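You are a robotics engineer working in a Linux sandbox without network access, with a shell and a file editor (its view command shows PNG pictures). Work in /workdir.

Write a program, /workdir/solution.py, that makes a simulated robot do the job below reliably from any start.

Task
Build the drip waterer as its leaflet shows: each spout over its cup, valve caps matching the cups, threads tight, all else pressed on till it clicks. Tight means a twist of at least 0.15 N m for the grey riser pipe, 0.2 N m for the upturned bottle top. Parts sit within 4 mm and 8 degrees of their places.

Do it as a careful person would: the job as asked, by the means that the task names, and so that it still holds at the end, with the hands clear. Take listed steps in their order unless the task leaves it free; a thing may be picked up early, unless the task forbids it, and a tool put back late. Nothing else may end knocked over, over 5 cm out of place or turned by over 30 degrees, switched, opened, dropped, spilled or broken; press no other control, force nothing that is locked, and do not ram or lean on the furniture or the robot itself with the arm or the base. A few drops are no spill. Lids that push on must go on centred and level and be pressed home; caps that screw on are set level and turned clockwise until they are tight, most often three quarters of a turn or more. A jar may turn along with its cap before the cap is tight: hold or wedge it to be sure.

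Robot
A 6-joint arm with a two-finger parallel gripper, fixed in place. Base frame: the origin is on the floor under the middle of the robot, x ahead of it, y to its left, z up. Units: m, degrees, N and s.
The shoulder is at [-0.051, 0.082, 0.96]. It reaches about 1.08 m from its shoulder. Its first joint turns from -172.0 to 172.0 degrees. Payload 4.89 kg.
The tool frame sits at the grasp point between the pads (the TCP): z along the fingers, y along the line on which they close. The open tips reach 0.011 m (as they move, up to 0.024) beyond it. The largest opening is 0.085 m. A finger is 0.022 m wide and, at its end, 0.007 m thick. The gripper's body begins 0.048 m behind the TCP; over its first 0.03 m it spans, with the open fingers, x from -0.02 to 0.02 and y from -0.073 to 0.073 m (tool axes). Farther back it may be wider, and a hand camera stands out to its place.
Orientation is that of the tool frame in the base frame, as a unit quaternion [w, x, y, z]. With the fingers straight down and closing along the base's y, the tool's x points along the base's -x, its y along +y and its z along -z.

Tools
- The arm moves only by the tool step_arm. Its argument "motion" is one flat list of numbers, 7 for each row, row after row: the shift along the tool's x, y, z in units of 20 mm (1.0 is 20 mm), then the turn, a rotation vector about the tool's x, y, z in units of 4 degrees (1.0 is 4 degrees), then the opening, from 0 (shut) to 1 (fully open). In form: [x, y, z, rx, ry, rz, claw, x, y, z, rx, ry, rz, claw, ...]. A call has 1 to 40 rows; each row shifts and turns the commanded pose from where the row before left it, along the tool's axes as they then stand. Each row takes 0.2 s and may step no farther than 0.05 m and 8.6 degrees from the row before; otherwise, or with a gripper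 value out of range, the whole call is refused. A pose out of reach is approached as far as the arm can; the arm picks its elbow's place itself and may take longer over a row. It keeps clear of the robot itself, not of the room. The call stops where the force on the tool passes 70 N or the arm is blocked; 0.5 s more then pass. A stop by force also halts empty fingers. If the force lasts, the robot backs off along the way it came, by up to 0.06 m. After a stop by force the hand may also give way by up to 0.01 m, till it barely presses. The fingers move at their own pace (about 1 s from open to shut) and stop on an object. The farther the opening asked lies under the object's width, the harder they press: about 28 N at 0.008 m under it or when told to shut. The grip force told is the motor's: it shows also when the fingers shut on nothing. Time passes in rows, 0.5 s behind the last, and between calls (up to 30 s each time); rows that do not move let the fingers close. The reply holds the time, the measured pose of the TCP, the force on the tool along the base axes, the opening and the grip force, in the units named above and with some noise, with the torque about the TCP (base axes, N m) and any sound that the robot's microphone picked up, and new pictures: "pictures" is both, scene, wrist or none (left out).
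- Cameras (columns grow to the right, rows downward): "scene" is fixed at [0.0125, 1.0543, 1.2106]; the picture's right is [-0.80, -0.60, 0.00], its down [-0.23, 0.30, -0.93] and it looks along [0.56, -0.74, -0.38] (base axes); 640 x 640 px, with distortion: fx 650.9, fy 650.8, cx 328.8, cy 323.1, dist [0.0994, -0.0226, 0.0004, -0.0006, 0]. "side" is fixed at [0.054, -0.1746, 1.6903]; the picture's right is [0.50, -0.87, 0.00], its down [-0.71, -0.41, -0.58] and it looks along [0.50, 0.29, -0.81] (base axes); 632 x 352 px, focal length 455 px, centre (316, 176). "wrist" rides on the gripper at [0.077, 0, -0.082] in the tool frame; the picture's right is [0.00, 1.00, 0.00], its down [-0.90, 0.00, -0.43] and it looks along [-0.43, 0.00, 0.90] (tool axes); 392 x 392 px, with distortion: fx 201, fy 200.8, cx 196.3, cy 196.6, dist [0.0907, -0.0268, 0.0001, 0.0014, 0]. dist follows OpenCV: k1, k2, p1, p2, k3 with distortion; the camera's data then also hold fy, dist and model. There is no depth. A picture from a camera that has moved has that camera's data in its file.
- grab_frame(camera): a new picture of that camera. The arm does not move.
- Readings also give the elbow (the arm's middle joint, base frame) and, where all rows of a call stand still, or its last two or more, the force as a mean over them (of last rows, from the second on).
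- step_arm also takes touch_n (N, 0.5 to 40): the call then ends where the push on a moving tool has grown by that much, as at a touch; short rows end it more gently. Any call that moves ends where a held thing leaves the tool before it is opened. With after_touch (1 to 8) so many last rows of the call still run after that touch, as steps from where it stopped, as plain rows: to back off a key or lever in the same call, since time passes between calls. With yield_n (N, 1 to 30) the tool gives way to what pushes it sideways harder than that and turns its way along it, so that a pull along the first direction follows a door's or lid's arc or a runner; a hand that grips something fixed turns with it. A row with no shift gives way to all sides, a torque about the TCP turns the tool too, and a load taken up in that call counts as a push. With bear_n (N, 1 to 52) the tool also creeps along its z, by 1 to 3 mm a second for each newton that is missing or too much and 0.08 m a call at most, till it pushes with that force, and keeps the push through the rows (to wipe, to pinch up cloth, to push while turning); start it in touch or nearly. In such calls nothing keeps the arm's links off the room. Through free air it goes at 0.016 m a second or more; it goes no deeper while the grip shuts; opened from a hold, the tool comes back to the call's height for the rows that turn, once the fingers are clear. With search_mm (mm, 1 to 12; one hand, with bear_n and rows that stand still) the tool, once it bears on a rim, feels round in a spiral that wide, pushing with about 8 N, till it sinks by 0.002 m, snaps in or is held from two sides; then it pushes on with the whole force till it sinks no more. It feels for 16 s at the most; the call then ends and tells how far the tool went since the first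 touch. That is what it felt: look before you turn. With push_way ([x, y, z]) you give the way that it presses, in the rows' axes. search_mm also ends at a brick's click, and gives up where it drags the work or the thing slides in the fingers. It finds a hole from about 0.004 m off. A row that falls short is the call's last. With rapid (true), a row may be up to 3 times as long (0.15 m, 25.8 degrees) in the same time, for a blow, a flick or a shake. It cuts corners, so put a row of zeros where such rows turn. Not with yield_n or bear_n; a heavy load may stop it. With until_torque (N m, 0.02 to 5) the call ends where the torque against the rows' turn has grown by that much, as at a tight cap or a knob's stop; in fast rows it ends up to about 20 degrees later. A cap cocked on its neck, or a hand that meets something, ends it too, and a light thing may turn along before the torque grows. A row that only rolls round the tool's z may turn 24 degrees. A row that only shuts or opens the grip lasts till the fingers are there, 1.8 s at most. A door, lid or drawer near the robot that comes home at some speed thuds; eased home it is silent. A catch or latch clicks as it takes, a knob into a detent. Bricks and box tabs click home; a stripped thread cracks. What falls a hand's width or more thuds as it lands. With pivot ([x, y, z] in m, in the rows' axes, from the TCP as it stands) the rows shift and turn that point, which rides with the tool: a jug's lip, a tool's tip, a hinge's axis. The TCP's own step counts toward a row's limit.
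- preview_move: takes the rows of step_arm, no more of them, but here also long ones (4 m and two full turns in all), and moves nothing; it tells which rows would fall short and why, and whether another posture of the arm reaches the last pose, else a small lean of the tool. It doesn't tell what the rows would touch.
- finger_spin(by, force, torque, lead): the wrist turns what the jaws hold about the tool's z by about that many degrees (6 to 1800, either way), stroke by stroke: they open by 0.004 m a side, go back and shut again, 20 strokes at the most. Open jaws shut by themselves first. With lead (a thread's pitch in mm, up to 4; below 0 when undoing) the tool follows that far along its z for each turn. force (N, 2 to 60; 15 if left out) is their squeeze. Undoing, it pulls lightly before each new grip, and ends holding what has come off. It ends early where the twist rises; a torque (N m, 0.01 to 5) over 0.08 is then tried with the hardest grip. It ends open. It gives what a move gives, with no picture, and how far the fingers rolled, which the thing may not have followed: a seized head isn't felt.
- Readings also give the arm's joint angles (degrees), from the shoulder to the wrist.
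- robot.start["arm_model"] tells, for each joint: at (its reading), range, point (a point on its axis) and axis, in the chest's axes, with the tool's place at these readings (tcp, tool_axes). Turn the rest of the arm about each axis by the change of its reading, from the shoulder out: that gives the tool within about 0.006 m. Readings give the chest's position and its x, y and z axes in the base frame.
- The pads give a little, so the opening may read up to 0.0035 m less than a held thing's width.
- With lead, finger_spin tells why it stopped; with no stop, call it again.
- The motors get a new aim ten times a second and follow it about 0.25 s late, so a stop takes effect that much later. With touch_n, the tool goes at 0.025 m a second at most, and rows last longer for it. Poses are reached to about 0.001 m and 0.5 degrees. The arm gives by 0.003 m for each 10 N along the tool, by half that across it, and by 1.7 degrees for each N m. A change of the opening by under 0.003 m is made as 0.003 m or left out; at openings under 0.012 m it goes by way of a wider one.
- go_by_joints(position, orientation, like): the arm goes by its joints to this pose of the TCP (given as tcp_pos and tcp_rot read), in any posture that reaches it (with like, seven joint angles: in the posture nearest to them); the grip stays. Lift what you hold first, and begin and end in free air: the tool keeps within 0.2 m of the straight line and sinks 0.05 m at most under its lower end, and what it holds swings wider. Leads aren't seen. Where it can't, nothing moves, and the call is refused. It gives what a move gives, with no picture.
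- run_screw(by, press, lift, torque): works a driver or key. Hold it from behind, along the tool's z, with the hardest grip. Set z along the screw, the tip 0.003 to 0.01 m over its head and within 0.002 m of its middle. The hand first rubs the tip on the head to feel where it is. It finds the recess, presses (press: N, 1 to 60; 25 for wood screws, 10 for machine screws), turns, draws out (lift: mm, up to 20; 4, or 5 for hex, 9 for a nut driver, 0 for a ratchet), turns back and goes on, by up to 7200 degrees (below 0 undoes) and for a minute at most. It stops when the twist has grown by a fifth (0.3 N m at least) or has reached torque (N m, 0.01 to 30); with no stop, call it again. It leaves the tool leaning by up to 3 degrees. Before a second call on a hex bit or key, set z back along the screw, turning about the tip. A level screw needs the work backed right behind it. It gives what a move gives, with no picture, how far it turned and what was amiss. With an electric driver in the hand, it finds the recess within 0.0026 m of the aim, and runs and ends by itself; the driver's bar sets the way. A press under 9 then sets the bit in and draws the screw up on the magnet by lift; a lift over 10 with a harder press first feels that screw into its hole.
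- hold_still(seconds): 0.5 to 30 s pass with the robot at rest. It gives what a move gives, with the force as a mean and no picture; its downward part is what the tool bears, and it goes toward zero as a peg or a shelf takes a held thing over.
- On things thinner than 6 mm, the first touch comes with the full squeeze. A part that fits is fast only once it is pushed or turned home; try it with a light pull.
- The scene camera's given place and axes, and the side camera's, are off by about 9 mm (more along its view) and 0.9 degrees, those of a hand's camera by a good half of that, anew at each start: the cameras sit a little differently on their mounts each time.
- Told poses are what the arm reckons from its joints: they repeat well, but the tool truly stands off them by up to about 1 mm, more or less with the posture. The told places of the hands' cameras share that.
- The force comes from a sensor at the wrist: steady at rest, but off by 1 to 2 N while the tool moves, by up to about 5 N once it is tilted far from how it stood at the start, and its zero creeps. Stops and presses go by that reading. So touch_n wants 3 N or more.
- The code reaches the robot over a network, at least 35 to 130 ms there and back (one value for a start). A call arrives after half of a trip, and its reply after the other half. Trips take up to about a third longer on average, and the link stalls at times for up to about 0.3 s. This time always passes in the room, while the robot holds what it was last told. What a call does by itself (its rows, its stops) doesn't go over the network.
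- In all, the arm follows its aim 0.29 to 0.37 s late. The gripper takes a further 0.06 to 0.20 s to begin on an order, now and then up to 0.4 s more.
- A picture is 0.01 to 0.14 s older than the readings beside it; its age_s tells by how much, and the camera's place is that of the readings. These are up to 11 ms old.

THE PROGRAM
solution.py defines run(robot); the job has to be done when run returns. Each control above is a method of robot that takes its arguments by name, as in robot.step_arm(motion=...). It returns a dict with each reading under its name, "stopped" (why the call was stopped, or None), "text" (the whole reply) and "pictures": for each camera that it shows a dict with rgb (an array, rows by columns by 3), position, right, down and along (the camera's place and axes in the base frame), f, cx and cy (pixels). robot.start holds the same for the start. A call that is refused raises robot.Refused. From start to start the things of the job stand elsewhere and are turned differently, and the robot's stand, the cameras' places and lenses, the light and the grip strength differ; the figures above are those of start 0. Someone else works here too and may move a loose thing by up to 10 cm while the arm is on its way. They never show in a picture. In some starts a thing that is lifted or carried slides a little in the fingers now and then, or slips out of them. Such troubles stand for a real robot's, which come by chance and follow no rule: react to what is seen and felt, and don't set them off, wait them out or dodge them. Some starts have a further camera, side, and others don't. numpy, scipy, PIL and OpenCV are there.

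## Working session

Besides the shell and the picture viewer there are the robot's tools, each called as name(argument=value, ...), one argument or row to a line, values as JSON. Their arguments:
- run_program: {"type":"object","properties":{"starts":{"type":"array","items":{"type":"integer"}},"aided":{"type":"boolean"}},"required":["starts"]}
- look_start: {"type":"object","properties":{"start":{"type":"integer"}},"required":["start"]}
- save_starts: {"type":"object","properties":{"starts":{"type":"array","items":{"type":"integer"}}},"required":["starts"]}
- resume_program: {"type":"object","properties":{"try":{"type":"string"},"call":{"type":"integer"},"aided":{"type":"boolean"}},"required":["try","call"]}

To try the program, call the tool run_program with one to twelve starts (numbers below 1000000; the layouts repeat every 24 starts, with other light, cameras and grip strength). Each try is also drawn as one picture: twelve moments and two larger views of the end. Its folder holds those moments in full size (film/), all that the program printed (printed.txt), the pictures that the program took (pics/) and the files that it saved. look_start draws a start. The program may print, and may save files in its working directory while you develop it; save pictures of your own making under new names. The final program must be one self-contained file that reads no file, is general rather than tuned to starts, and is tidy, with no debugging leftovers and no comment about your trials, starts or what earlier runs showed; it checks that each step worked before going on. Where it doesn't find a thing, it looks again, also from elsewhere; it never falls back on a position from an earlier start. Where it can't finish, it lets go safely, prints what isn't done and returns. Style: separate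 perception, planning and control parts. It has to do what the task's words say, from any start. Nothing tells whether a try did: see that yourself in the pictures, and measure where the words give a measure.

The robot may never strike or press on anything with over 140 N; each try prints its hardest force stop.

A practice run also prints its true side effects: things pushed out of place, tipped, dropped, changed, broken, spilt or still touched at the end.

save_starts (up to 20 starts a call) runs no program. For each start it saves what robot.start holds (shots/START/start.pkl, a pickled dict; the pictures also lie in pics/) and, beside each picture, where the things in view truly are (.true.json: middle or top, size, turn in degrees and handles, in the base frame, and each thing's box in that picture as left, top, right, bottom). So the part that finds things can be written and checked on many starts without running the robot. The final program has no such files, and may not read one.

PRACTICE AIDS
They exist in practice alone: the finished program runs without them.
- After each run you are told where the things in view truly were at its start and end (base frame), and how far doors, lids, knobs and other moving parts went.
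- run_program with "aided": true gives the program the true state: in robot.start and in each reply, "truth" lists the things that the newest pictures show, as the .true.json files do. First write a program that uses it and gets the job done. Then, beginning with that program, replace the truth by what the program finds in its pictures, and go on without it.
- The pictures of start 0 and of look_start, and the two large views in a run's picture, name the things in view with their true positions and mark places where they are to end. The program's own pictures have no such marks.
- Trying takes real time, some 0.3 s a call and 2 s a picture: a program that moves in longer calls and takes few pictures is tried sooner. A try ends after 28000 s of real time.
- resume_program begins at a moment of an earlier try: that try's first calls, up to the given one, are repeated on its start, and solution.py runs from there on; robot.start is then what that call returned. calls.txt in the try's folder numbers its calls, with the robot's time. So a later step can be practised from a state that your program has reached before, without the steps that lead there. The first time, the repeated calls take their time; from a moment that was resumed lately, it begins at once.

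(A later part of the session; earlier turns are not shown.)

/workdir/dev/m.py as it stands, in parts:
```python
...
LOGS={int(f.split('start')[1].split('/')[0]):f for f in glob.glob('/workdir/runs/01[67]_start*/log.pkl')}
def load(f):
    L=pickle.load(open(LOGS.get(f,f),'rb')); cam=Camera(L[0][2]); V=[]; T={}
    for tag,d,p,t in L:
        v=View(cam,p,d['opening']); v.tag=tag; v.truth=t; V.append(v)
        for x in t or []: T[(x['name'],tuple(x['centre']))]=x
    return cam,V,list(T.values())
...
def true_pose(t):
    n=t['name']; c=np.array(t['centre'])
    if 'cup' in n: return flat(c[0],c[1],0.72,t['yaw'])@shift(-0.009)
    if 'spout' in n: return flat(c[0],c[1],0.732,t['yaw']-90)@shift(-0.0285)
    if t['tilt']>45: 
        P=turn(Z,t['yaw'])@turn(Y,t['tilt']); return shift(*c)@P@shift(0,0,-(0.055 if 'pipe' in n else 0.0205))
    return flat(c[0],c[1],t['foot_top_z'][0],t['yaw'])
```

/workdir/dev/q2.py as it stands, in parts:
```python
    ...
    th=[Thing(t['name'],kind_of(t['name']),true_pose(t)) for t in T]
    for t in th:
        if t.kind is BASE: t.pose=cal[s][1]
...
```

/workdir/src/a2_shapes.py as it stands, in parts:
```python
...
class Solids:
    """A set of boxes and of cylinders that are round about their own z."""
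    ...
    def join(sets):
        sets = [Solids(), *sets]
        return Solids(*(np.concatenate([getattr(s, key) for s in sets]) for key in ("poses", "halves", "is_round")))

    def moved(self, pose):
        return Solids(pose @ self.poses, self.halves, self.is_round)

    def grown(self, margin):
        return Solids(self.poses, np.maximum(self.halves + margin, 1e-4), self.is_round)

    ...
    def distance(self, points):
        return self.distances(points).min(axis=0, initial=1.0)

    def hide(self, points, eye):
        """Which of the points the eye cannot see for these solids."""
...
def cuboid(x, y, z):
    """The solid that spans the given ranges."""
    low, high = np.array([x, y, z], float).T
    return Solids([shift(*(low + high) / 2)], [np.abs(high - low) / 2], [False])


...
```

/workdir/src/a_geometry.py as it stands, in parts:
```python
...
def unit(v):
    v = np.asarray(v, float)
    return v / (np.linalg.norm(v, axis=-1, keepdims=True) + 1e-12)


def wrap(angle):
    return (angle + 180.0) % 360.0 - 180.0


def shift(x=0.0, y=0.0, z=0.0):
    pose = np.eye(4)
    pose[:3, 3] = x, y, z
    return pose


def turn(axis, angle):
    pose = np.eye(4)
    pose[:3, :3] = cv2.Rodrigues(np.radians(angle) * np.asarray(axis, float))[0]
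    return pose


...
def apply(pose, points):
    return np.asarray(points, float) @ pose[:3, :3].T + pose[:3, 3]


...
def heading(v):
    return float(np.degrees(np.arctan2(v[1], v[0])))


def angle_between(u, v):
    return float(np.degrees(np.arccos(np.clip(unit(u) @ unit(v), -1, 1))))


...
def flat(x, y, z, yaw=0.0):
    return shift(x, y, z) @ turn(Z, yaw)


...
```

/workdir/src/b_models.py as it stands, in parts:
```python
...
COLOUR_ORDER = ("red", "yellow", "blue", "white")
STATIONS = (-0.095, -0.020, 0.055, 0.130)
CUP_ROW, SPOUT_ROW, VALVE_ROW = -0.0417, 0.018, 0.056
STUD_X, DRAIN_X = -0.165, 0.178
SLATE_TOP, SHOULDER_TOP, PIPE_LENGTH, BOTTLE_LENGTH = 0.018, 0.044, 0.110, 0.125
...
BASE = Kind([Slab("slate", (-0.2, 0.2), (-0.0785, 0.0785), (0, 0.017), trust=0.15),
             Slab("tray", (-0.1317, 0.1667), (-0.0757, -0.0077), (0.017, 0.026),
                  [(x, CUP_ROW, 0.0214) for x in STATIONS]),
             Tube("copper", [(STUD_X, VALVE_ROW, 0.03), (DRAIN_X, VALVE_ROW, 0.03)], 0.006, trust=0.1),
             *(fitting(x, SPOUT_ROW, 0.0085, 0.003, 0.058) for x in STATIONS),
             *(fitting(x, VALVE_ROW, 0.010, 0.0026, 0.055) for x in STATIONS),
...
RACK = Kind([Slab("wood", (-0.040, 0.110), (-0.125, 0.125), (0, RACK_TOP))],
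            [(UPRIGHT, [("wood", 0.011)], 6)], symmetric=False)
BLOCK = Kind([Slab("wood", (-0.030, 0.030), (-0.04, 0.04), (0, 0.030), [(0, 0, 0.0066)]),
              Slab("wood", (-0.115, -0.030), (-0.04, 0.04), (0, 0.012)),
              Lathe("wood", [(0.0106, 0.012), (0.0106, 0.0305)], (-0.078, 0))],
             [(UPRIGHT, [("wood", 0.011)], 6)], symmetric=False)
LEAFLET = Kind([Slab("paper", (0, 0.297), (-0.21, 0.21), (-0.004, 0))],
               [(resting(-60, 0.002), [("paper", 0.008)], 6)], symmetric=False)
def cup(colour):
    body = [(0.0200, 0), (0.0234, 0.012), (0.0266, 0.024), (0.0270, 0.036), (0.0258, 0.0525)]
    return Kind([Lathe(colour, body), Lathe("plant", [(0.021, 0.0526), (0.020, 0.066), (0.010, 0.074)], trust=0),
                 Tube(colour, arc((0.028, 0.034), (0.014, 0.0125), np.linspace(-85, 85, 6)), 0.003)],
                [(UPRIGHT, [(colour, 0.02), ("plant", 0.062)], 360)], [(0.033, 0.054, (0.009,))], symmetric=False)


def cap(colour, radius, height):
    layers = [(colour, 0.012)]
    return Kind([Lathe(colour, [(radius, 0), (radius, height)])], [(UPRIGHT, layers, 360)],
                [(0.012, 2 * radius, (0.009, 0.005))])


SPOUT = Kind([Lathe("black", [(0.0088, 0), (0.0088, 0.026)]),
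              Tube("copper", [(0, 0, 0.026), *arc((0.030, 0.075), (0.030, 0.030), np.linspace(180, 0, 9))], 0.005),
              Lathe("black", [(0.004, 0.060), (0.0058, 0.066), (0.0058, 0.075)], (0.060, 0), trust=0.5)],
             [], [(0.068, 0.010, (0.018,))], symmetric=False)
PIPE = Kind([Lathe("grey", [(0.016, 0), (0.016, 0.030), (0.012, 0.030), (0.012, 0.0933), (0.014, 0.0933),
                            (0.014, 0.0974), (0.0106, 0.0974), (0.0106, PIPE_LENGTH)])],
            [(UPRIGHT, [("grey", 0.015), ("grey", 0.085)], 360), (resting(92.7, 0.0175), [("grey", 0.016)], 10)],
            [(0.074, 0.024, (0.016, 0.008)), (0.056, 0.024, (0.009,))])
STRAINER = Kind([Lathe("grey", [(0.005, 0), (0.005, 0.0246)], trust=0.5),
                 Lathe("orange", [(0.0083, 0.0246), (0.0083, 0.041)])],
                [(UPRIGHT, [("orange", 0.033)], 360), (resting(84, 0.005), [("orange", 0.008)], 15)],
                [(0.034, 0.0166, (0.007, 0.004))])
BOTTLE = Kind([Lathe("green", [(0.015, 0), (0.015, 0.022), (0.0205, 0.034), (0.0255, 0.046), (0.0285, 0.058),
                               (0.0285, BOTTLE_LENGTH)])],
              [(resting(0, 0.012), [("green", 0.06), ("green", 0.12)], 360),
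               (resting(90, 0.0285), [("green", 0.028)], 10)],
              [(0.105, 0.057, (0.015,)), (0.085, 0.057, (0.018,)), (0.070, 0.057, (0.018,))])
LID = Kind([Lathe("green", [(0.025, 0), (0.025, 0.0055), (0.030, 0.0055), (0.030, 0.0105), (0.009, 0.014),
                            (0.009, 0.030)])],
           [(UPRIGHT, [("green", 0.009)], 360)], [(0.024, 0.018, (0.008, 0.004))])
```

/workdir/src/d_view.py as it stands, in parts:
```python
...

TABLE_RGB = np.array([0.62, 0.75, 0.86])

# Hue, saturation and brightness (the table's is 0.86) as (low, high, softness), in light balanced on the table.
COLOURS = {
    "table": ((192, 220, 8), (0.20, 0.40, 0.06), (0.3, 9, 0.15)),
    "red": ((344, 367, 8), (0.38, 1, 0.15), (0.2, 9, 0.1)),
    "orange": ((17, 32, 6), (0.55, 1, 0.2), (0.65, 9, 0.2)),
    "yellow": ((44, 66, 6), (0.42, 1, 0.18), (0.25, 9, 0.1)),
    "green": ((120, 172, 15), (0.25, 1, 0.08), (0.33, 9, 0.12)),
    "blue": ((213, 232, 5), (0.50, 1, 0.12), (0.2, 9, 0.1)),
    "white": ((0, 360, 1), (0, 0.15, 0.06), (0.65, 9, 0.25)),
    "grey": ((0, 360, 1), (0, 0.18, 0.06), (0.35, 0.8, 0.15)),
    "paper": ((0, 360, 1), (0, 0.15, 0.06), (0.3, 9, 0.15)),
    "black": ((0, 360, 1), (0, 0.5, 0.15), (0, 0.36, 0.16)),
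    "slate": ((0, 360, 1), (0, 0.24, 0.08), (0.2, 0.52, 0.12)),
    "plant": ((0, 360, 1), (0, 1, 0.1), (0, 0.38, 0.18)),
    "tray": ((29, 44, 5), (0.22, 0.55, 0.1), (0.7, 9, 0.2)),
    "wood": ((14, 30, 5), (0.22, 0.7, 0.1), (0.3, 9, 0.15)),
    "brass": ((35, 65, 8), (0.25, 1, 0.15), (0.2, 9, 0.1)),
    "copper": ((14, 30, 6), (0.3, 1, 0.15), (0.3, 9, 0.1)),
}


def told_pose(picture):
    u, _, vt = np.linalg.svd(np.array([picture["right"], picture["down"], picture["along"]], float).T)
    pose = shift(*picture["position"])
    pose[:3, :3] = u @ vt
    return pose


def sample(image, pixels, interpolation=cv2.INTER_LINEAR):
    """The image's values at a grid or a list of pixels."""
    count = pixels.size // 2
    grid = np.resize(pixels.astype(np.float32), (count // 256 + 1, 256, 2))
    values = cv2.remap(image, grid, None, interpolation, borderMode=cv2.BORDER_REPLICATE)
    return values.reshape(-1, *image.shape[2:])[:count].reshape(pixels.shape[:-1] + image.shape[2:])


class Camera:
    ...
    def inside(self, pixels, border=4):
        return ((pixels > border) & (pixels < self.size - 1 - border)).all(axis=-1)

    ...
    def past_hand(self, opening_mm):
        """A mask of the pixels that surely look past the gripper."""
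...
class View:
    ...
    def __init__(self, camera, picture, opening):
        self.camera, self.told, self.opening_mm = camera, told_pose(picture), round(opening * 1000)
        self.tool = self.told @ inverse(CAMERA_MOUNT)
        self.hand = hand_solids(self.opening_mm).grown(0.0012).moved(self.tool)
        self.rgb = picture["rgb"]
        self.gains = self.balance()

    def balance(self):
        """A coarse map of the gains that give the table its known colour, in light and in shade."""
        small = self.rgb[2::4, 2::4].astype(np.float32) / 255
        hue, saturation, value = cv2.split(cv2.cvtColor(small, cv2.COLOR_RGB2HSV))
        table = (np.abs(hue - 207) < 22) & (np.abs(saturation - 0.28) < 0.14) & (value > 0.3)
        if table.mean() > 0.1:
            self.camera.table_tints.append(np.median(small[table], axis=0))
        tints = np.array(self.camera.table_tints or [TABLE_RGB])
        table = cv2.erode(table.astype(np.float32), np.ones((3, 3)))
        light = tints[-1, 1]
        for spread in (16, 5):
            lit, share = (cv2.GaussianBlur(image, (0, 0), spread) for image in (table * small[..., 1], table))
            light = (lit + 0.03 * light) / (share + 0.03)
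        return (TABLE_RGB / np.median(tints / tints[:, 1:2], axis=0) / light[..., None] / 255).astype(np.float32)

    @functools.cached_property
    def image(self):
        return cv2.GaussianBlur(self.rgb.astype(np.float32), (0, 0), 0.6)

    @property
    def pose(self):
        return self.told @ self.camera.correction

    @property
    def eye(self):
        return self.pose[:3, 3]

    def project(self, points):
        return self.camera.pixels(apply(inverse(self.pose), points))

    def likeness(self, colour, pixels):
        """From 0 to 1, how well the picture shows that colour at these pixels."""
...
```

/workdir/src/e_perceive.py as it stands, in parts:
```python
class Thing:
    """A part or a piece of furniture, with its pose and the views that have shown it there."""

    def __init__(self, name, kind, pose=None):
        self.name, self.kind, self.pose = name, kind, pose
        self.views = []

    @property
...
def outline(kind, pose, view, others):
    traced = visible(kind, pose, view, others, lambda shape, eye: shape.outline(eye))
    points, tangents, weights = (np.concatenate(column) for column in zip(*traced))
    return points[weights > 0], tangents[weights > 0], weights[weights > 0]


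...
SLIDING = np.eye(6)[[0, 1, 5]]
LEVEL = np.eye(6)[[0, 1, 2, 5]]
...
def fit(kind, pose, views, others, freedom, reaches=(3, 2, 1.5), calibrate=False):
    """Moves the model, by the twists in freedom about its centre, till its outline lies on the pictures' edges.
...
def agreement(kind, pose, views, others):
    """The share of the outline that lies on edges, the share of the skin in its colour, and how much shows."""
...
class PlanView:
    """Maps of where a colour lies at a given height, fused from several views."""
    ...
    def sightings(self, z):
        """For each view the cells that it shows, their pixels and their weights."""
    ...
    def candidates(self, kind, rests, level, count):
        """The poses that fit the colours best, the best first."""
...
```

View /workdir/v/a.png

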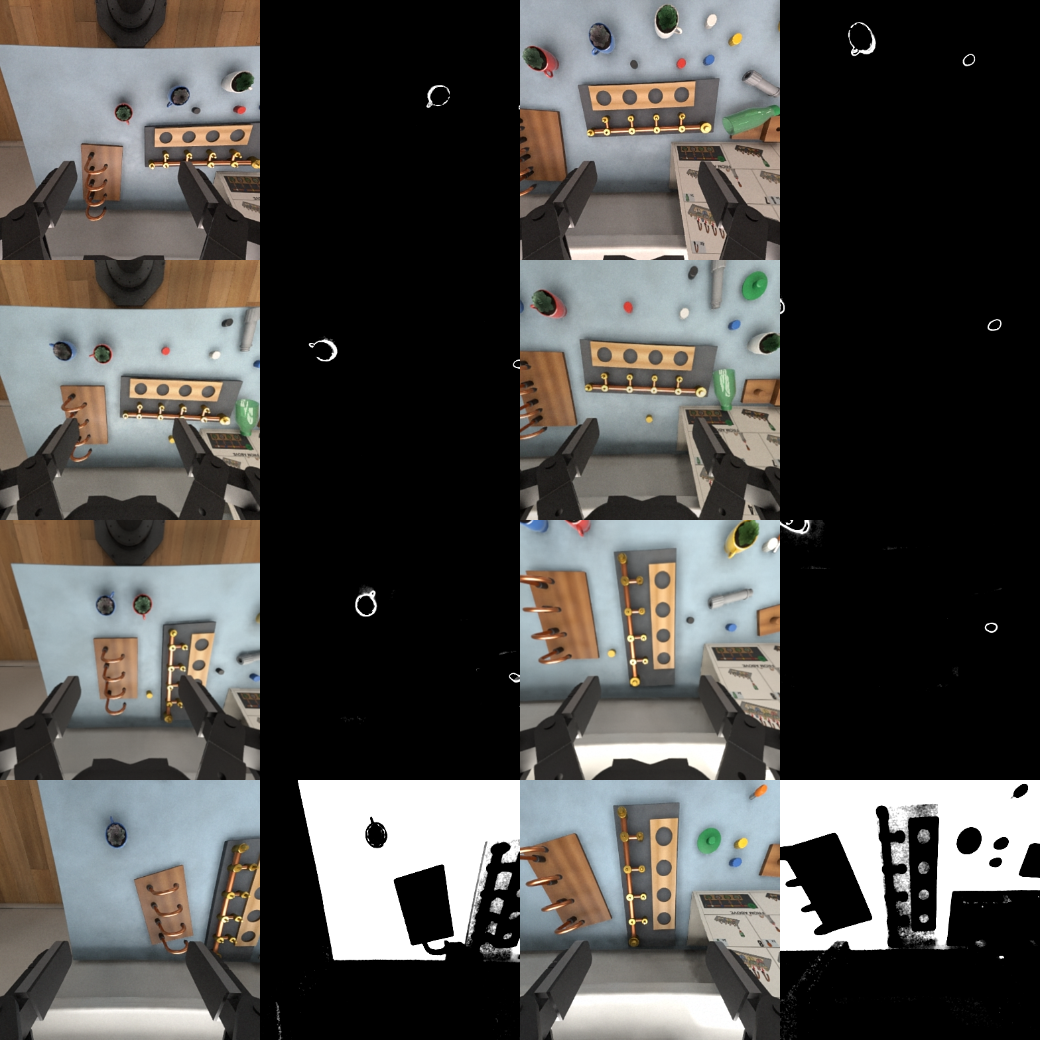

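```bash
cd /workdir; cat > dev/q6.py <<'E'
exec(open('/workdir/dev/m.py').read())
cal=pickle.load(open('dev/cal.pkl','rb'))
def med(V,P):
    o=[]
    for v in V:
        px=v.project(P); k=v.camera.inside(px)&(sample(v.camera.past_hand(85),px)>.99)
        if k.any(): o.append(sample(v.image,px[k]))
    return np.median(np.concatenate(o),0)
def f(c): return '%3d %+.2f %+.2f'%(c[1],np.log(c[0]/c[1]),np.log(c[2]/c[1]))
print('table | slate | tray | finger | red | blue')
for s in sorted(LOGS):
    cam,V,T=load(s); cam.correction=cal[s][0]; B=cal[s][1]; U=[v for v in V if v.tag=='row']
    g=np.array([(x,y,0) for x in np.linspace(-.25,.25,20) for y in np.linspace(-.22,-.1,8)]) if abs(B[0,0])<.5 else np.array([(x,y,0) for x in np.linspace(-.1,.2,20) for y in np.linspace(.1,.4,8)])
    tb=med(U,apply(B,g)); sl=med(U,apply(B,[(-.17,y,.017) for y in np.linspace(-.06,0,9)])); tr=med(U,apply(B,BASE.shapes[1].grid))
    fi=np.median(np.concatenate([v.rgb[330:360,20:50].reshape(-1,3) for v in U]),0)
    cp=[med(U,np.array([t['centre']])+[0,0,.009]) for c in ('red','blue','white') for t in T if t['name']==c+' valve cap']
    print(s,' | '.join(f(c) for c in (tb,sl,tr,fi,*cp)))
E
python dev/q6.py
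```

```text
table | slate | tray | finger | red | blue
50 187 -0.10 +0.07 | 105 -0.02 +0.04 | 172 +0.22 -0.34 |  31 +0.03 +0.00 | 133 +0.52 -0.02 | 145 -0.26 +0.36 | 214 +0.02 -0.04Traceback (most recent call last):
  File "/workdir/dev/q6.py", line 16, in <module>
    cp=[med(U,np.array([t['centre']])+[0,0,.009]) for c in ('red','blue','white') for t in T if t['name']==c+' valve cap']
        ~~~^^^^^^^^^^^^^^^^^^^^^^^^^^^^^^^^^^^^^^
  File "/workdir/dev/q6.py", line 8, in med
    return np.median(np.concatenate(o),0)
                     ~~~~~~~~~~~~~~^^^
ValueError: need at least one array to concatenate
```

```bash
cd /workdir; sed -i 's/cp=\[med(U,/cp=[med(V,/; s/return np.median(np.concatenate(o),0)/return np.median(np.concatenate(o),0) if o else np.ones(3)/' dev/q6.py; python dev/q6.py
```

```text
table | slate | tray | finger | red | blue
50 187 -0.10 +0.07 | 105 -0.02 +0.04 | 172 +0.22 -0.34 |  31 +0.03 +0.00 | 131 +0.53 -0.03 | 130 -0.34 +0.44 | 209 +0.02 -0.03
51 208 -0.12 +0.05 | 116 -0.03 +0.03 | 182 +0.21 -0.34 |  37 +0.00 -0.03 | 157 +0.47 -0.03 | 128 -0.52 +0.48 | 254 -0.00 -0.01
53 172 -0.04 +0.05 |  98 +0.05 +0.02 | 166 +0.29 -0.36 |  33 +0.11 -0.03 |  69 +1.19 -0.14 | 118 -0.42 +0.47 | 235 +0.07 -0.06
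56 178 -0.13 +0.11 | 101 -0.05 +0.09 | 167 +0.20 -0.29 |  32 +0.03 +0.06 |  75 +0.80 -0.00 | 123 -0.56 +0.55 | 253 -0.00 -0.00
57 183 -0.07 +0.02 | 105 +0.01 -0.03 | 174 +0.22 -0.40 |  34 +0.08 -0.09 |  72 +1.15 -0.19 | 124 -0.48 +0.42 | 243 +0.03 -0.05
58 191 -0.09 +0.07 | 114 -0.02 +0.05 | 184 +0.24 -0.32 |  37 +0.05 +0.00 |  75 +1.15 -0.12 | 129 -0.50 +0.50 | 246 +0.03 -0.02
63 162 -0.13 +0.10 |  92 -0.04 +0.07 | 149 +0.22 -0.30 |  29 +0.00 +0.03 |  63 +1.09 -0.07 | 104 -0.56 +0.55 | 223 +0.01 -0.00
64 179 -0.13 +0.08 | 104 -0.05 +0.05 | 172 +0.21 -0.31 |  35 +0.00 +0.00 |  69 +1.13 -0.12 | 130 -0.55 +0.50 | 245 -0.01 -0.01
65 176 -0.11 +0.05 | 105 -0.04 +0.01 | 166 +0.23 -0.36 |  35 +0.03 -0.03 |  81 +1.00 -0.10 | 114 -0.52 +0.47 | 236 +0.01 -0.04
66 174 -0.12 +0.10 | 102 -0.04 +0.07 | 166 +0.22 -0.29 | 123 +0.00 +0.03 |  64 +1.19 -0.09 | 116 -0.58 +0.52 | 235 +0.03 -0.01
67 185 -0.21 +0.12 | 106 -0.14 +0.10 | 170 +0.13 -0.28 | 116 -0.09 +0.04 |  54 +0.94 -0.06 | 117 -0.65 +0.55 | 238 -0.07 +0.03
68 158 -0.03 +0.05 |  48 -0.02 +0.01 | 181 +0.21 -0.32 |  54 +0.00 -0.02 |  88 +0.99 -0.10 | 127 -0.46 +0.47 | 253 +0.00 -0.02
69 225 -0.11 +0.06 | 131 -0.04 +0.02 | 209 +0.19 -0.33 |  39 +0.00 -0.03 |  92 +0.98 -0.19 | 143 -0.53 +0.47 | 254 -0.00 -0.00
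71 163 +0.01 +0.01 |  77 -0.01 -0.01 | 173 +0.24 -0.35 |  36 +0.05 -0.06 | 103 +0.67 -0.10 | 145 -0.26 +0.34 | 254 +0.00 -0.02
```

```bash
cd /workdir; python - <<'E'
s=open('src/d_view.py').read()
old=s[s.index('        self.rgb = picture["rgb"]'):s.index('    @functools.cached_property')]
new='''        self.rgb = picture["rgb"]
        small = cv2.resize(self.rgb, None, fx=0.25, fy=0.25, interpolation=cv2.INTER_AREA).astype(np.float32) + 1
        self.light, self.tints = small[..., 1], np.log(small / small[..., 1:2])
        self.note_table_tint()

    def table_pixels(self, tint):
        return (np.linalg.norm(self.tints - tint, axis=2) < 0.05) & (self.light > 60)

    def note_table_tint(self):
        """The table is the bluest of the large faces."""
        blueness = np.where(self.light > 60, self.tints[..., 2] - self.tints[..., 0], -1)
        table = np.abs(blueness - np.percentile(blueness, 92)) < 0.02
        for _ in range(3):
            table = self.table_pixels(np.median(self.tints[table], axis=0)) if table.any() else table
        if table.mean() > 0.15 or not self.camera.table_tints:
            self.camera.table_tints.append(np.median(self.tints[table], axis=0))

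    @functools.cached_property
    def gains(self):
        """A coarse map of the gains that give the table its known colour, in light and in shade."""
        tint = np.median(self.camera.table_tints, axis=0)
        table = cv2.erode(self.table_pixels(tint).astype(np.float32), np.ones((3, 3)))
        light = (np.sum(table * self.light) + 50 * 180) / (table.sum() + 50)
        for spread in (16, 5):
            lit, share = (cv2.GaussianBlur(image, (0, 0), spread) for image in (table * self.light, table))
            light = (lit + 0.04 * light) / (share + 0.04)
        return (TABLE_RGB / np.exp(tint) / light[..., None]).astype(np.float32)

'''
s=s.replace(old,new).replace('[0.62, 0.75, 0.86]','[0.665, 0.75, 0.833]').replace("the table's is 0.86","the table's is 0.83")
open('src/d_view.py','w').write(s)
E
cat > dev/q7.py <<'E'
exec(open('/workdir/dev/m.py').read())
for s in sorted(LOGS):
    cam,V,T=load(s); t=np.array(cam.table_tints); print(s,len(t),np.median(t,0)[[0,2]].round(2),t[:,0].round(2))
E
python dev/q7.py; sed -i "s/^    for t in th:/    px=np.concatenate([v.project(np.array([[x,y,.72] for x in np.linspace(.45,.8,20) for y in np.linspace(-.2,.7,20)])) for v in V[6:7]]); v=V[6]; px=px[cam.inside(px)]; S.setdefault(('table',''),[]).append(cv2.cvtColor((sample(v.image,px)*sample(v.gains,px\/4-0.5))[None],cv2.COLOR_RGB2HSV)[0])\n    for t in th:/" dev/q2.py; python dev/q2.py
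```

```text
50 15 [-0.11  0.07] [-0.1  -0.11 -0.11 -0.1  -0.11 -0.11 -0.11 -0.11 -0.11 -0.11 -0.11 -0.1  -0.11 -0.11 -0.1 ]
51 15 [-0.12  0.05] [-0.12 -0.12 -0.12 -0.11 -0.12 -0.12 -0.11 -0.12 -0.11 -0.11 -0.12 -0.11 -0.12 -0.11 -0.11]
53 15 [-0.05  0.05] [-0.04 -0.04 -0.04 -0.04 -0.05 -0.05 -0.05 -0.05 -0.05 -0.05 -0.05 -0.04 -0.05 -0.05 -0.05]
56 15 [-0.14  0.11] [-0.13 -0.13 -0.13 -0.12 -0.14 -0.14 -0.14 -0.14 -0.14 -0.13 -0.14 -0.13 -0.14 -0.14 -0.13]
57 15 [-0.08  0.02] [-0.07 -0.08 -0.08 -0.07 -0.08 -0.08 -0.08 -0.08 -0.08 -0.08 -0.08 -0.07 -0.08 -0.08 -0.08]
58 15 [-0.09  0.07] [-0.09 -0.09 -0.09 -0.08 -0.09 -0.09 -0.09 -0.09 -0.09 -0.09 -0.09 -0.08 -0.09 -0.09 -0.09]
63 15 [-0.13  0.1 ] [-0.12 -0.13 -0.13 -0.12 -0.13 -0.13 -0.13 -0.13 -0.13 -0.13 -0.13 -0.12 -0.13 -0.13 -0.13]
64 15 [-0.13  0.08] [-0.13 -0.13 -0.13 -0.13 -0.13 -0.13 -0.13 -0.13 -0.13 -0.13 -0.13 -0.12 -0.13 -0.13 -0.13]
65 15 [-0.11  0.05] [-0.11 -0.11 -0.11 -0.11 -0.12 -0.12 -0.12 -0.12 -0.11 -0.11 -0.11 -0.11 -0.11 -0.11 -0.11]
66 15 [-0.12  0.1 ] [-0.11 -0.12 -0.12 -0.11 -0.12 -0.12 -0.12 -0.12 -0.12 -0.12 -0.12 -0.11 -0.12 -0.11 -0.12]
67 15 [-0.21  0.12] [-0.22 -0.21 -0.21 -0.21 -0.21 -0.22 -0.22 -0.22 -0.21 -0.22 -0.21 -0.21 -0.22 -0.21 -0.21]
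68 15 [-0.11  0.06] [-0.11 -0.12 -0.11 -0.11 -0.11 -0.11 -0.11 -0.12 -0.11 -0.12 -0.12 -0.1  -0.12 -0.11 -0.11]
69 15 [-0.12  0.06] [-0.12 -0.12 -0.12 -0.11 -0.12 -0.12 -0.12 -0.12 -0.12 -0.12 -0.12 -0.11 -0.12 -0.12 -0.12]
71 15 [-0.09  0.03] [-0.09 -0.09 -0.09 -0.08 -0.1  -0.1  -0.1  -0.1  -0.09 -0.1  -0.09 -0.09 -0.1  -0.09 -0.1 ]
('black', 'cap') 1816 H [206. 210. 218. 238. 257.] S [0.03 0.05 0.09 0.22 0.27] V [0.17 0.25 0.31 0.45 0.6 ]
('black', 'spout') 4754 H [  7.  13.  19.  24. 297.] S [0.08 0.2  0.38 0.52 0.62] V [0.13 0.18 0.29 0.41 0.52]
('blue', 'cap') 1698 H [216. 217. 218. 219. 221.] S [0.36 0.49 0.61 0.66 0.67] V [0.4  0.53 0.8  0.84 0.89]
('blue', 'cup') 1633 H [215. 218. 219. 223. 302.] S [0.09 0.36 0.52 0.59 0.63] V [0.12 0.27 0.59 0.79 0.9 ]
('brass', 'base') 33457 H [26. 36. 42. 49. 63.] S [0.06 0.2  0.47 0.68 0.81] V [0.21 0.34 0.72 0.96 1.1 ]
('copper', 'base') 2086 H [20. 21. 23. 25. 32.] S [0.34 0.42 0.55 0.63 0.69] V [0.48 0.56 0.66 0.76 0.95]
('copper', 'spout') 5575 H [16. 17. 19. 22. 23.] S [0.34 0.45 0.57 0.7  0.79] V [0.35 0.42 0.49 0.73 0.94]
('grey', 'pipe') 5211 H [211. 215. 220. 225. 229.] S [0.06 0.07 0.08 0.12 0.17] V [0.34 0.48 0.65 0.77 0.84]
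('grey', 'strainer') 482 H [ 12. 145. 212. 234. 336.] S [0.03 0.06 0.14 0.21 0.34] V [0.41 0.46 0.57 0.77 0.83]
('orange', 'strainer') 979 H [ 15.  21.  25.  29. 214.] S [0.12 0.22 0.59 0.73 0.78] V [0.53 0.64 0.84 0.97 1.08]
('plant', 'cup') 9588 H [ 30. 100. 135. 270. 328.] S [0.03 0.06 0.25 0.47 0.57] V [0.11 0.16 0.25 0.39 0.55]
('red', 'cap') 1524 H [313. 353. 360. 362. 363.] S [0.13 0.34 0.54 0.7  0.72] V [0.32 0.46 0.84 0.93 0.99]
('red', 'cup') 2230 H [342. 351. 357. 363. 399.] S [0.18 0.3  0.46 0.57 0.66] V [0.13 0.29 0.62 0.81 0.92]
('slate', 'base') 3634 H [ 16.  26. 221. 229. 271.] S [0.03 0.07 0.1  0.23 0.59] V [0.24 0.32 0.4  0.47 0.56]
('table', '') 4158 H [ 17.  25. 209. 214. 256.] S [0.03 0.09 0.2  0.42 0.54] V [0.25 0.43 0.73 0.86 0.95]
('tray', 'base') 5669 H [29. 30. 31. 32. 35.] S [0.27 0.32 0.38 0.43 0.46] V [0.84 0.89 0.94 1.02 1.08]
('white', 'cap') 1784 H [  8.  23. 214. 254. 351.] S [0.01 0.01 0.03 0.09 0.16] V [0.48 0.62 0.97 1.04 1.12]
('white', 'cup') 1681 H [ 21. 131. 210. 223. 277.] S [0.01 0.02 0.06 0.11 0.23] V [0.13 0.4  0.72 0.91 1.  ]
('yellow', 'cap') 1848 H [45. 46. 47. 51. 60.] S [0.15 0.42 0.61 0.73 0.77] V [0.42 0.59 0.94 1.01 1.08]
('yellow', 'cup') 1035 H [39. 44. 46. 50. 68.] S [0.18 0.32 0.46 0.63 0.78] V [0.12 0.31 0.61 0.82 0.94]
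```

```bash
cd /workdir; python - <<'E'
s=open('src/d_view.py').read()
old=s[s.index('COLOURS = {'):s.index('def told_pose')]
new='''COLOURS = {
    "table": ((198, 220, 8), (0.16, 0.32, 0.04), (0.3, 9, 0.15)),
    "red": ((346, 367, 8), (0.38, 1, 0.15), (0.2, 9, 0.1)),
    "orange": ((18, 30, 6), (0.58, 1, 0.2), (0.68, 9, 0.2)),
    "yellow": ((43, 62, 4), (0.42, 1, 0.18), (0.25, 9, 0.1)),
    "green": ((115, 172, 15), (0.2, 1, 0.08), (0.33, 9, 0.12)),
    "blue": ((213, 232, 5), (0.46, 1, 0.14), (0.2, 9, 0.1)),
    "white": ((0, 360, 1), (0, 0.09, 0.06), (0.7, 9, 0.3)),
    "grey": ((0, 360, 1), (0, 0.12, 0.04), (0.35, 0.8, 0.15)),
    "paper": ((0, 360, 1), (0, 0.12, 0.04), (0.2, 9, 0.15)),
    "black": ((0, 360, 1), (0, 0.5, 0.15), (0, 0.36, 0.16)),
    "slate": ((0, 360, 1), (0, 0.15, 0.06), (0.2, 0.52, 0.12)),
    "plant": ((0, 360, 1), (0, 1, 0.1), (0, 0.38, 0.18)),
    "tray": ((28, 38, 4), (0.27, 0.55, 0.1), (0.7, 9, 0.2)),
    "wood": ((12, 27, 4), (0.25, 0.7, 0.1), (0.3, 9, 0.15)),
    "brass": ((35, 55, 8), (0.25, 1, 0.15), (0.2, 9, 0.1)),
    "copper": ((14, 28, 6), (0.3, 1, 0.15), (0.3, 9, 0.1)),
}


'''
open('src/d_view.py','w').write(s.replace(old,new))
s=open('src/b_models.py').read()
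s+='''

def leaflet_steps():
    """The parts in the leaflet's order, as (name, kind, place in the frame of the base)."""
    stations = list(zip(COLOUR_ORDER, STATIONS))
    riser = flat(STUD_X, VALVE_ROW, SHOULDER_TOP)
    bottle = riser @ shift(z=0.098)
    return [*((f"{colour} cup", cup(colour), flat(x, CUP_ROW, SLATE_TOP, -60)) for colour, x in stations),
            *((f"{colour} valve cap", cap(colour, 0.0113, 0.021), flat(x, VALVE_ROW, SHOULDER_TOP))
              for colour, x in stations),
            *((f"{colour} cup's spout", SPOUT, flat(x, SPOUT_ROW, SHOULDER_TOP, -90)) for colour, x in stations),
            ("drain cap", cap("black", 0.010, 0.020), flat(DRAIN_X, VALVE_ROW, SHOULDER_TOP)),
            ("riser pipe", PIPE, riser), ("strainer", STRAINER, riser @ shift(z=0.085)),
            ("bottle top", BOTTLE, bottle), ("lid", LID, bottle @ shift(z=0.118))]
'''
open('src/b_models.py','w').write(s)
s=open('src/e_perceive.py').read()
s=s.replace('''    def __init__(self, name, kind, pose=None):
        self.name, self.kind, self.pose = name, kind, pose
        self.views = []
''','''    def __init__(self, name, kind, place=None):
        self.name, self.kind, self.place = name, kind, place
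        self.pose, self.views, self.fitted = None, [], False
''')
open('src/e_perceive.py','w').write(s)
E
cat > src/e_scene.py <<'E'


def turned_to_handle(kind, pose, views, others):
    """The cup's pose, turned to where its handle stands out from its body."""
    body, handle = Solids.join(shape.solids for shape in kind.shapes[:-1]).grown(0.001).moved(pose), kind.shapes[-1]
    poses = [pose @ turn(Z, yaw) for yaw in range(0, 360, 4)]
    points = np.concatenate([apply(turned, handle.points) for turned in poses])
    total, count = np.zeros((2, len(points)))
    for view in views:
        pixels = view.project(points)
        seen = view.camera.inside(pixels) & ~body.hide(points + 0.1 * unit(points - view.eye), view.eye)
        seen &= ~Solids.join([others, view.hand]).hide(points, view.eye)
        total += seen * view.likeness(handle.colour, pixels)
        count += seen
    return poses[np.argmax(total.reshape(len(poses), -1).sum(axis=1) / (count.reshape(len(poses), -1).sum(axis=1) + 4))]


class Scene:
    """What is known of the table and of the things on it."""

    def __init__(self):
        self.base, self.rack = Thing("base", BASE), Thing("spout rack", RACK)
        self.block, self.leaflet = Thing("block", BLOCK), Thing("leaflet", LEAFLET)
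        self.parts = [Thing(*step) for step in leaflet_steps()]
        self.things = [self.base, self.leaflet, self.rack, self.block, *self.parts]
        self.level, self.low, self.high = 0.0, None, None

    @property
    def room(self):
        """The table, and the wall behind it with its window sill."""
        (x0, y0), (x1, y1), z = self.low, self.high, self.level
        return Solids.join([cuboid((x0, x1), (y0, y1), (z - 0.1, z)), cuboid((x1, x1 + 0.1), (-2, 2), (0, 2)),
                            cuboid((x1 - 0.05, x1), (-2, 2), (z + 0.175, z + 0.22))])

    def solids(self, *without):
        return Solids.join(thing.solids for thing in self.things if thing.pose is not None and thing not in without)

    def goal(self, part):
        return self.base.pose @ part.place

    def find_table(self, views, levels):
        """Takes the level at which the views agree best about the table, and the table's extent there."""
        plan = PlanView(views, (-0.1, -1.0), (1.3, 1.3), 0.01)

        def blur(z):
            share = plan.share("table", z)[sum(row[1].astype(int) for row in plan.sightings(z)) > 1]
            return (share @ (1 - share) + 1) / (share.sum() + 1)

        self.level = min(levels, key=blur)
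        mask = cv2.morphologyEx(np.uint8(plan.share("table", self.level) > 0.5), cv2.MORPH_OPEN, np.ones((3, 3)))
        count, labels, stats, _ = cv2.connectedComponentsWithStats(mask)
        if count > 1:
            cells = plan.grid[labels == 1 + stats[1:, cv2.CC_STAT_AREA].argmax()][:, :2]
            self.low, self.high = cells.min(axis=0) - 0.005, cells.max(axis=0) + 0.005
        return count > 1

    def plan_view(self, views, cell, around=None, reach=0.0):
        low, high = (self.low, self.high) if around is None else (around[:2] - reach, around[:2] + reach)
        return PlanView(views, np.maximum(low, self.low), np.minimum(high, self.high), cell)

    def views_of(self, thing, pose, views, count=5):
        """The nearest views that show the thing at that pose."""
        centre, others = apply(pose, thing.kind.centre[None]), self.solids(thing)

        def shows(view):
            return (view.camera.inside(view.project(centre))[0]
                    and not Solids.join([others, view.hand]).hide(centre + 0.02 * unit(view.eye - centre), view.eye)[0])

        return sorted(filter(shows, views), key=lambda view: np.linalg.norm(view.eye - centre))[:count]

    def quality(self, thing, pose, views):
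        edges, colours, amount = agreement(thing.kind, pose, views, self.solids(thing))
        return edges * np.sqrt(colours) * amount / (amount + 5)

    def try_pose(self, thing, pose, views, freedom=SLIDING, reaches=(4, 3, 2, 1.5)):
        """Fits the thing from that pose on; gives the fit's quality, the pose and the views used."""
        views, others = self.views_of(thing, pose, views), self.solids(thing)
        if not views:
            return 0.0, pose, views
        pose = fit(thing.kind, pose, views, others, freedom, reaches)
        if thing.name.endswith("cup"):
            pose = fit(thing.kind, turned_to_handle(thing.kind, pose, views, others), views, others, freedom, (2, 1.5))
        return self.quality(thing, pose, views), pose, views

    def is_taken(self, thing, pose):
        return self.solids(thing).distance(apply(pose, thing.kind.centre[None]))[0] < 0

    def search(self, thing, plan, tries=6):
        """The best fit among the places where the colours suit the thing."""
        best, top = (0.0, None, []), None
        found = plan.candidates(thing.kind, thing.kind.rests, self.level, 2 * tries)
        for score, pose in [row for row in found if not self.is_taken(thing, row[1])][:tries]:
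            top = top or score
            if best[0] > 0.5 and score < 0.7 * top:
                break
            row = self.try_pose(thing, pose, plan.views)
            DEBUG(thing.name, round(score, 2), round(row[0], 2), row[1][:3, 3])
            best = max(best, row, key=lambda row: row[0])
        return best
E
cat >> dev/m.py <<'E'
def DEBUG(*a):
    if VERB: print('   ',*a)
VERB=False
def truth_for(th,T):
    key={'riser pipe':'pipe','base':'base','strainer':'strainer','drain cap':'drain'}.get(th.name)
    if th.name.endswith('cup'): key=th.name.split()[0]+' succ'
    if 'valve' in th.name: key=th.name
    if 'spout' in th.name and 'rack' not in th.name: key='spout'
    c=[t for t in T if key and key in t['name']]
    if not c or th.pose is None: return None
    return min((true_pose(t) for t in c),key=lambda P:np.linalg.norm(P[:3,3]-th.pose[:3,3]))
def err(th,T):
    P=truth_for(th,T)
    if P is None: return ''
    return ' err %s tilt %.1f yaw %.1f'%(np.round((th.centre-apply(P,th.kind.centre))*1000,1),angle_between(P[:3,2],th.pose[:3,2]),0 if th.kind.symmetric else wrap(heading(th.pose[:3,0])-heading(P[:3,0])))
def overlay(sc,v,scale=2):
    P=[apply(t.pose,outline(t.kind,t.pose,v,sc.solids(t))[0]) for t in sc.things if t.pose is not None]
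    im=cv2.resize(v.rgb[...,::-1],None,fx=scale,fy=scale,interpolation=cv2.INTER_CUBIC)
    for u in np.round((v.project(np.concatenate(P))+0.5)*scale-0.5).astype(int):
        if 0<=u.min() and u.max()<392*scale: im[u[1],u[0]]=(255,0,255)
    return im
E
cat > dev/q8.py <<'E'
exec(open('/workdir/dev/m.py').read())
for s in sorted(LOGS):
    cam,V,T=load(s); sc=Scene(); t0=time.time()
    ring=[v for v in V if v.tag=='ring']; U=[v for v in V if v.tag!='cal']
    sc.find_table(ring,np.arange(0.4,0.92,0.02)); l0=sc.level
    sc.find_table(U,sc.level+np.arange(-0.05,0.03,0.01))
    q,P,W=sc.search(sc.base,sc.plan_view(U,0.006),2)
    P=fit(BASE,P,W,Solids(),LEVEL,(10,8,6,4,3,2,1.5),calibrate=True); sc.base.pose=P; e1=err(sc.base,T); a1=agreement(BASE,P,W,Solids())[0]
    W=sc.views_of(sc.base,P,V,12)
    P=fit(BASE,P,W,Solids(),LEVEL,(6,4,3,2,1.5,1.5),calibrate=True); sc.base.pose=P
    print(s,round(l0,2),round(sc.level,2),sc.low,sc.high,round(q,2),round(a1,2),e1,'|',err(sc.base,T),np.round(agreement(BASE,P,W,Solids()),2),round(time.time()-t0,1))
E
python dev/q8.py
```

```text
50 0.74 0.74 [ 0.355 -0.315] [0.965 0.915] 0.34 0.87  err [-0.1 -0.4 13. ] tilt 0.0 yaw 0.4 |  err [-0.7 -0.6 -1.6] tilt 0.0 yaw 0.4 [   0.86    0.81 2775.03] 2.4
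51 0.74 0.73 [ 0.215 -0.425] [0.815 0.815] 0.43 0.84  err [ 1.   0.8 -3.6] tilt 0.0 yaw 0.4 |  err [1.1 0.4 0.6] tilt 0.0 yaw 0.4 [   0.84    0.79 2841.01] 2.5
53 0.72 0.73 [ 0.365 -0.375] [0.975 0.865] 0.59 0.88  err [-1.9 -2.  12.5] tilt 0.0 yaw -0.4 |  err [-1.3 -1.3 -0.3] tilt 0.0 yaw -0.4 [   0.86    0.8  2702.32] 2.3
56 0.74 0.73 [ 0.415 -0.365] [1.025 0.875] 0.67 0.88  err [-0.2  2.1  6.1] tilt 0.0 yaw -0.0 |  err [-0.5  0.9 -0.5] tilt 0.0 yaw 0.0 [   0.87    0.86 2775.41] 2.5
57 0.72 0.73 [ 0.365 -0.425] [0.965 0.805] 0.32 0.86  err [ 0.3 -0.2 -0. ] tilt 0.0 yaw -0.3 |  err [1.1 0.1 0.1] tilt 0.0 yaw -0.3 [   0.86    0.77 2765.8 ] 2.3
58 0.76 0.74 [ 0.305 -0.365] [0.905 0.865] 0.35 0.86  err [ 0.7 -0.3 -4.3] tilt 0.0 yaw 0.0 |  err [ 0.1 -0.7  0.3] tilt 0.0 yaw 0.0 [   0.85    0.8  2851.25] 2.5
63 0.74 0.74 [ 0.365 -0.275] [0.965 0.955] 0.36 0.85  err [-0.9  0.3  1.3] tilt 0.0 yaw 0.3 |  err [-1.2 -0.   0.2] tilt 0.0 yaw 0.3 [   0.84    0.84 2767.77] 2.3
64 0.72 0.73 [ 0.265 -0.375] [0.865 0.865] 0.4 0.87  err [-0.5  1.1  6.7] tilt 0.0 yaw 0.3 |  err [-0.7  0.9  0.1] tilt 0.0 yaw 0.3 [   0.87    0.83 2916.17] 2.5
65 0.74 0.73 [ 0.265 -0.315] [0.875 0.915] 0.49 0.87  err [ 0.2 -1.6  5.9] tilt 0.0 yaw -0.3 |  err [ 0.4 -1.3 -0.2] tilt 0.0 yaw -0.4 [   0.86    0.81 2883.09] 2.5
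66 0.74 0.73 [ 0.265 -0.215] [0.865 1.015] 0.32 0.88  err [-0.1  0.7  8.3] tilt 0.0 yaw -0.1 |  err [-0.7  1.1 -0.5] tilt 0.0 yaw -0.1 [   0.87    0.86 2825.48] 2.4
67 0.72 0.72 [ 0.225 -0.225] [0.835 1.015] 0.47 0.87  err [-0.2 -0.3  5.5] tilt 0.0 yaw -0.2 |  err [-0.7 -0.1 -0.1] tilt 0.0 yaw -0.2 [   0.87    0.85 2857.16] 2.5
68 0.76 0.75 [ 0.215 -0.225] [0.815 1.005] 0.26 0.87  err [ 0.6 -0.1 -3.6] tilt 0.0 yaw 0.3 |  err [ 0.6  0.1 -0.4] tilt 0.0 yaw 0.3 [   0.84    0.87 2885.13] 2.6
69 0.74 0.73 [ 0.265 -0.275] [0.875 0.955] 0.39 0.87  err [-0.8 -0.2 -4.4] tilt 0.0 yaw 0.0 |  err [-0.6 -0.4 -0. ] tilt 0.0 yaw 0.0 [   0.87    0.74 2855.77] 2.6
71 0.74 0.73 [ 0.365 -0.325] [0.975 0.905] 0.41 0.86  err [0.  1.7 4.9] tilt 0.0 yaw -0.1 |  err [0.6 1.1 0.1] tilt 0.0 yaw -0.1 [   0.83    0.83 2528.77] 2.4
```

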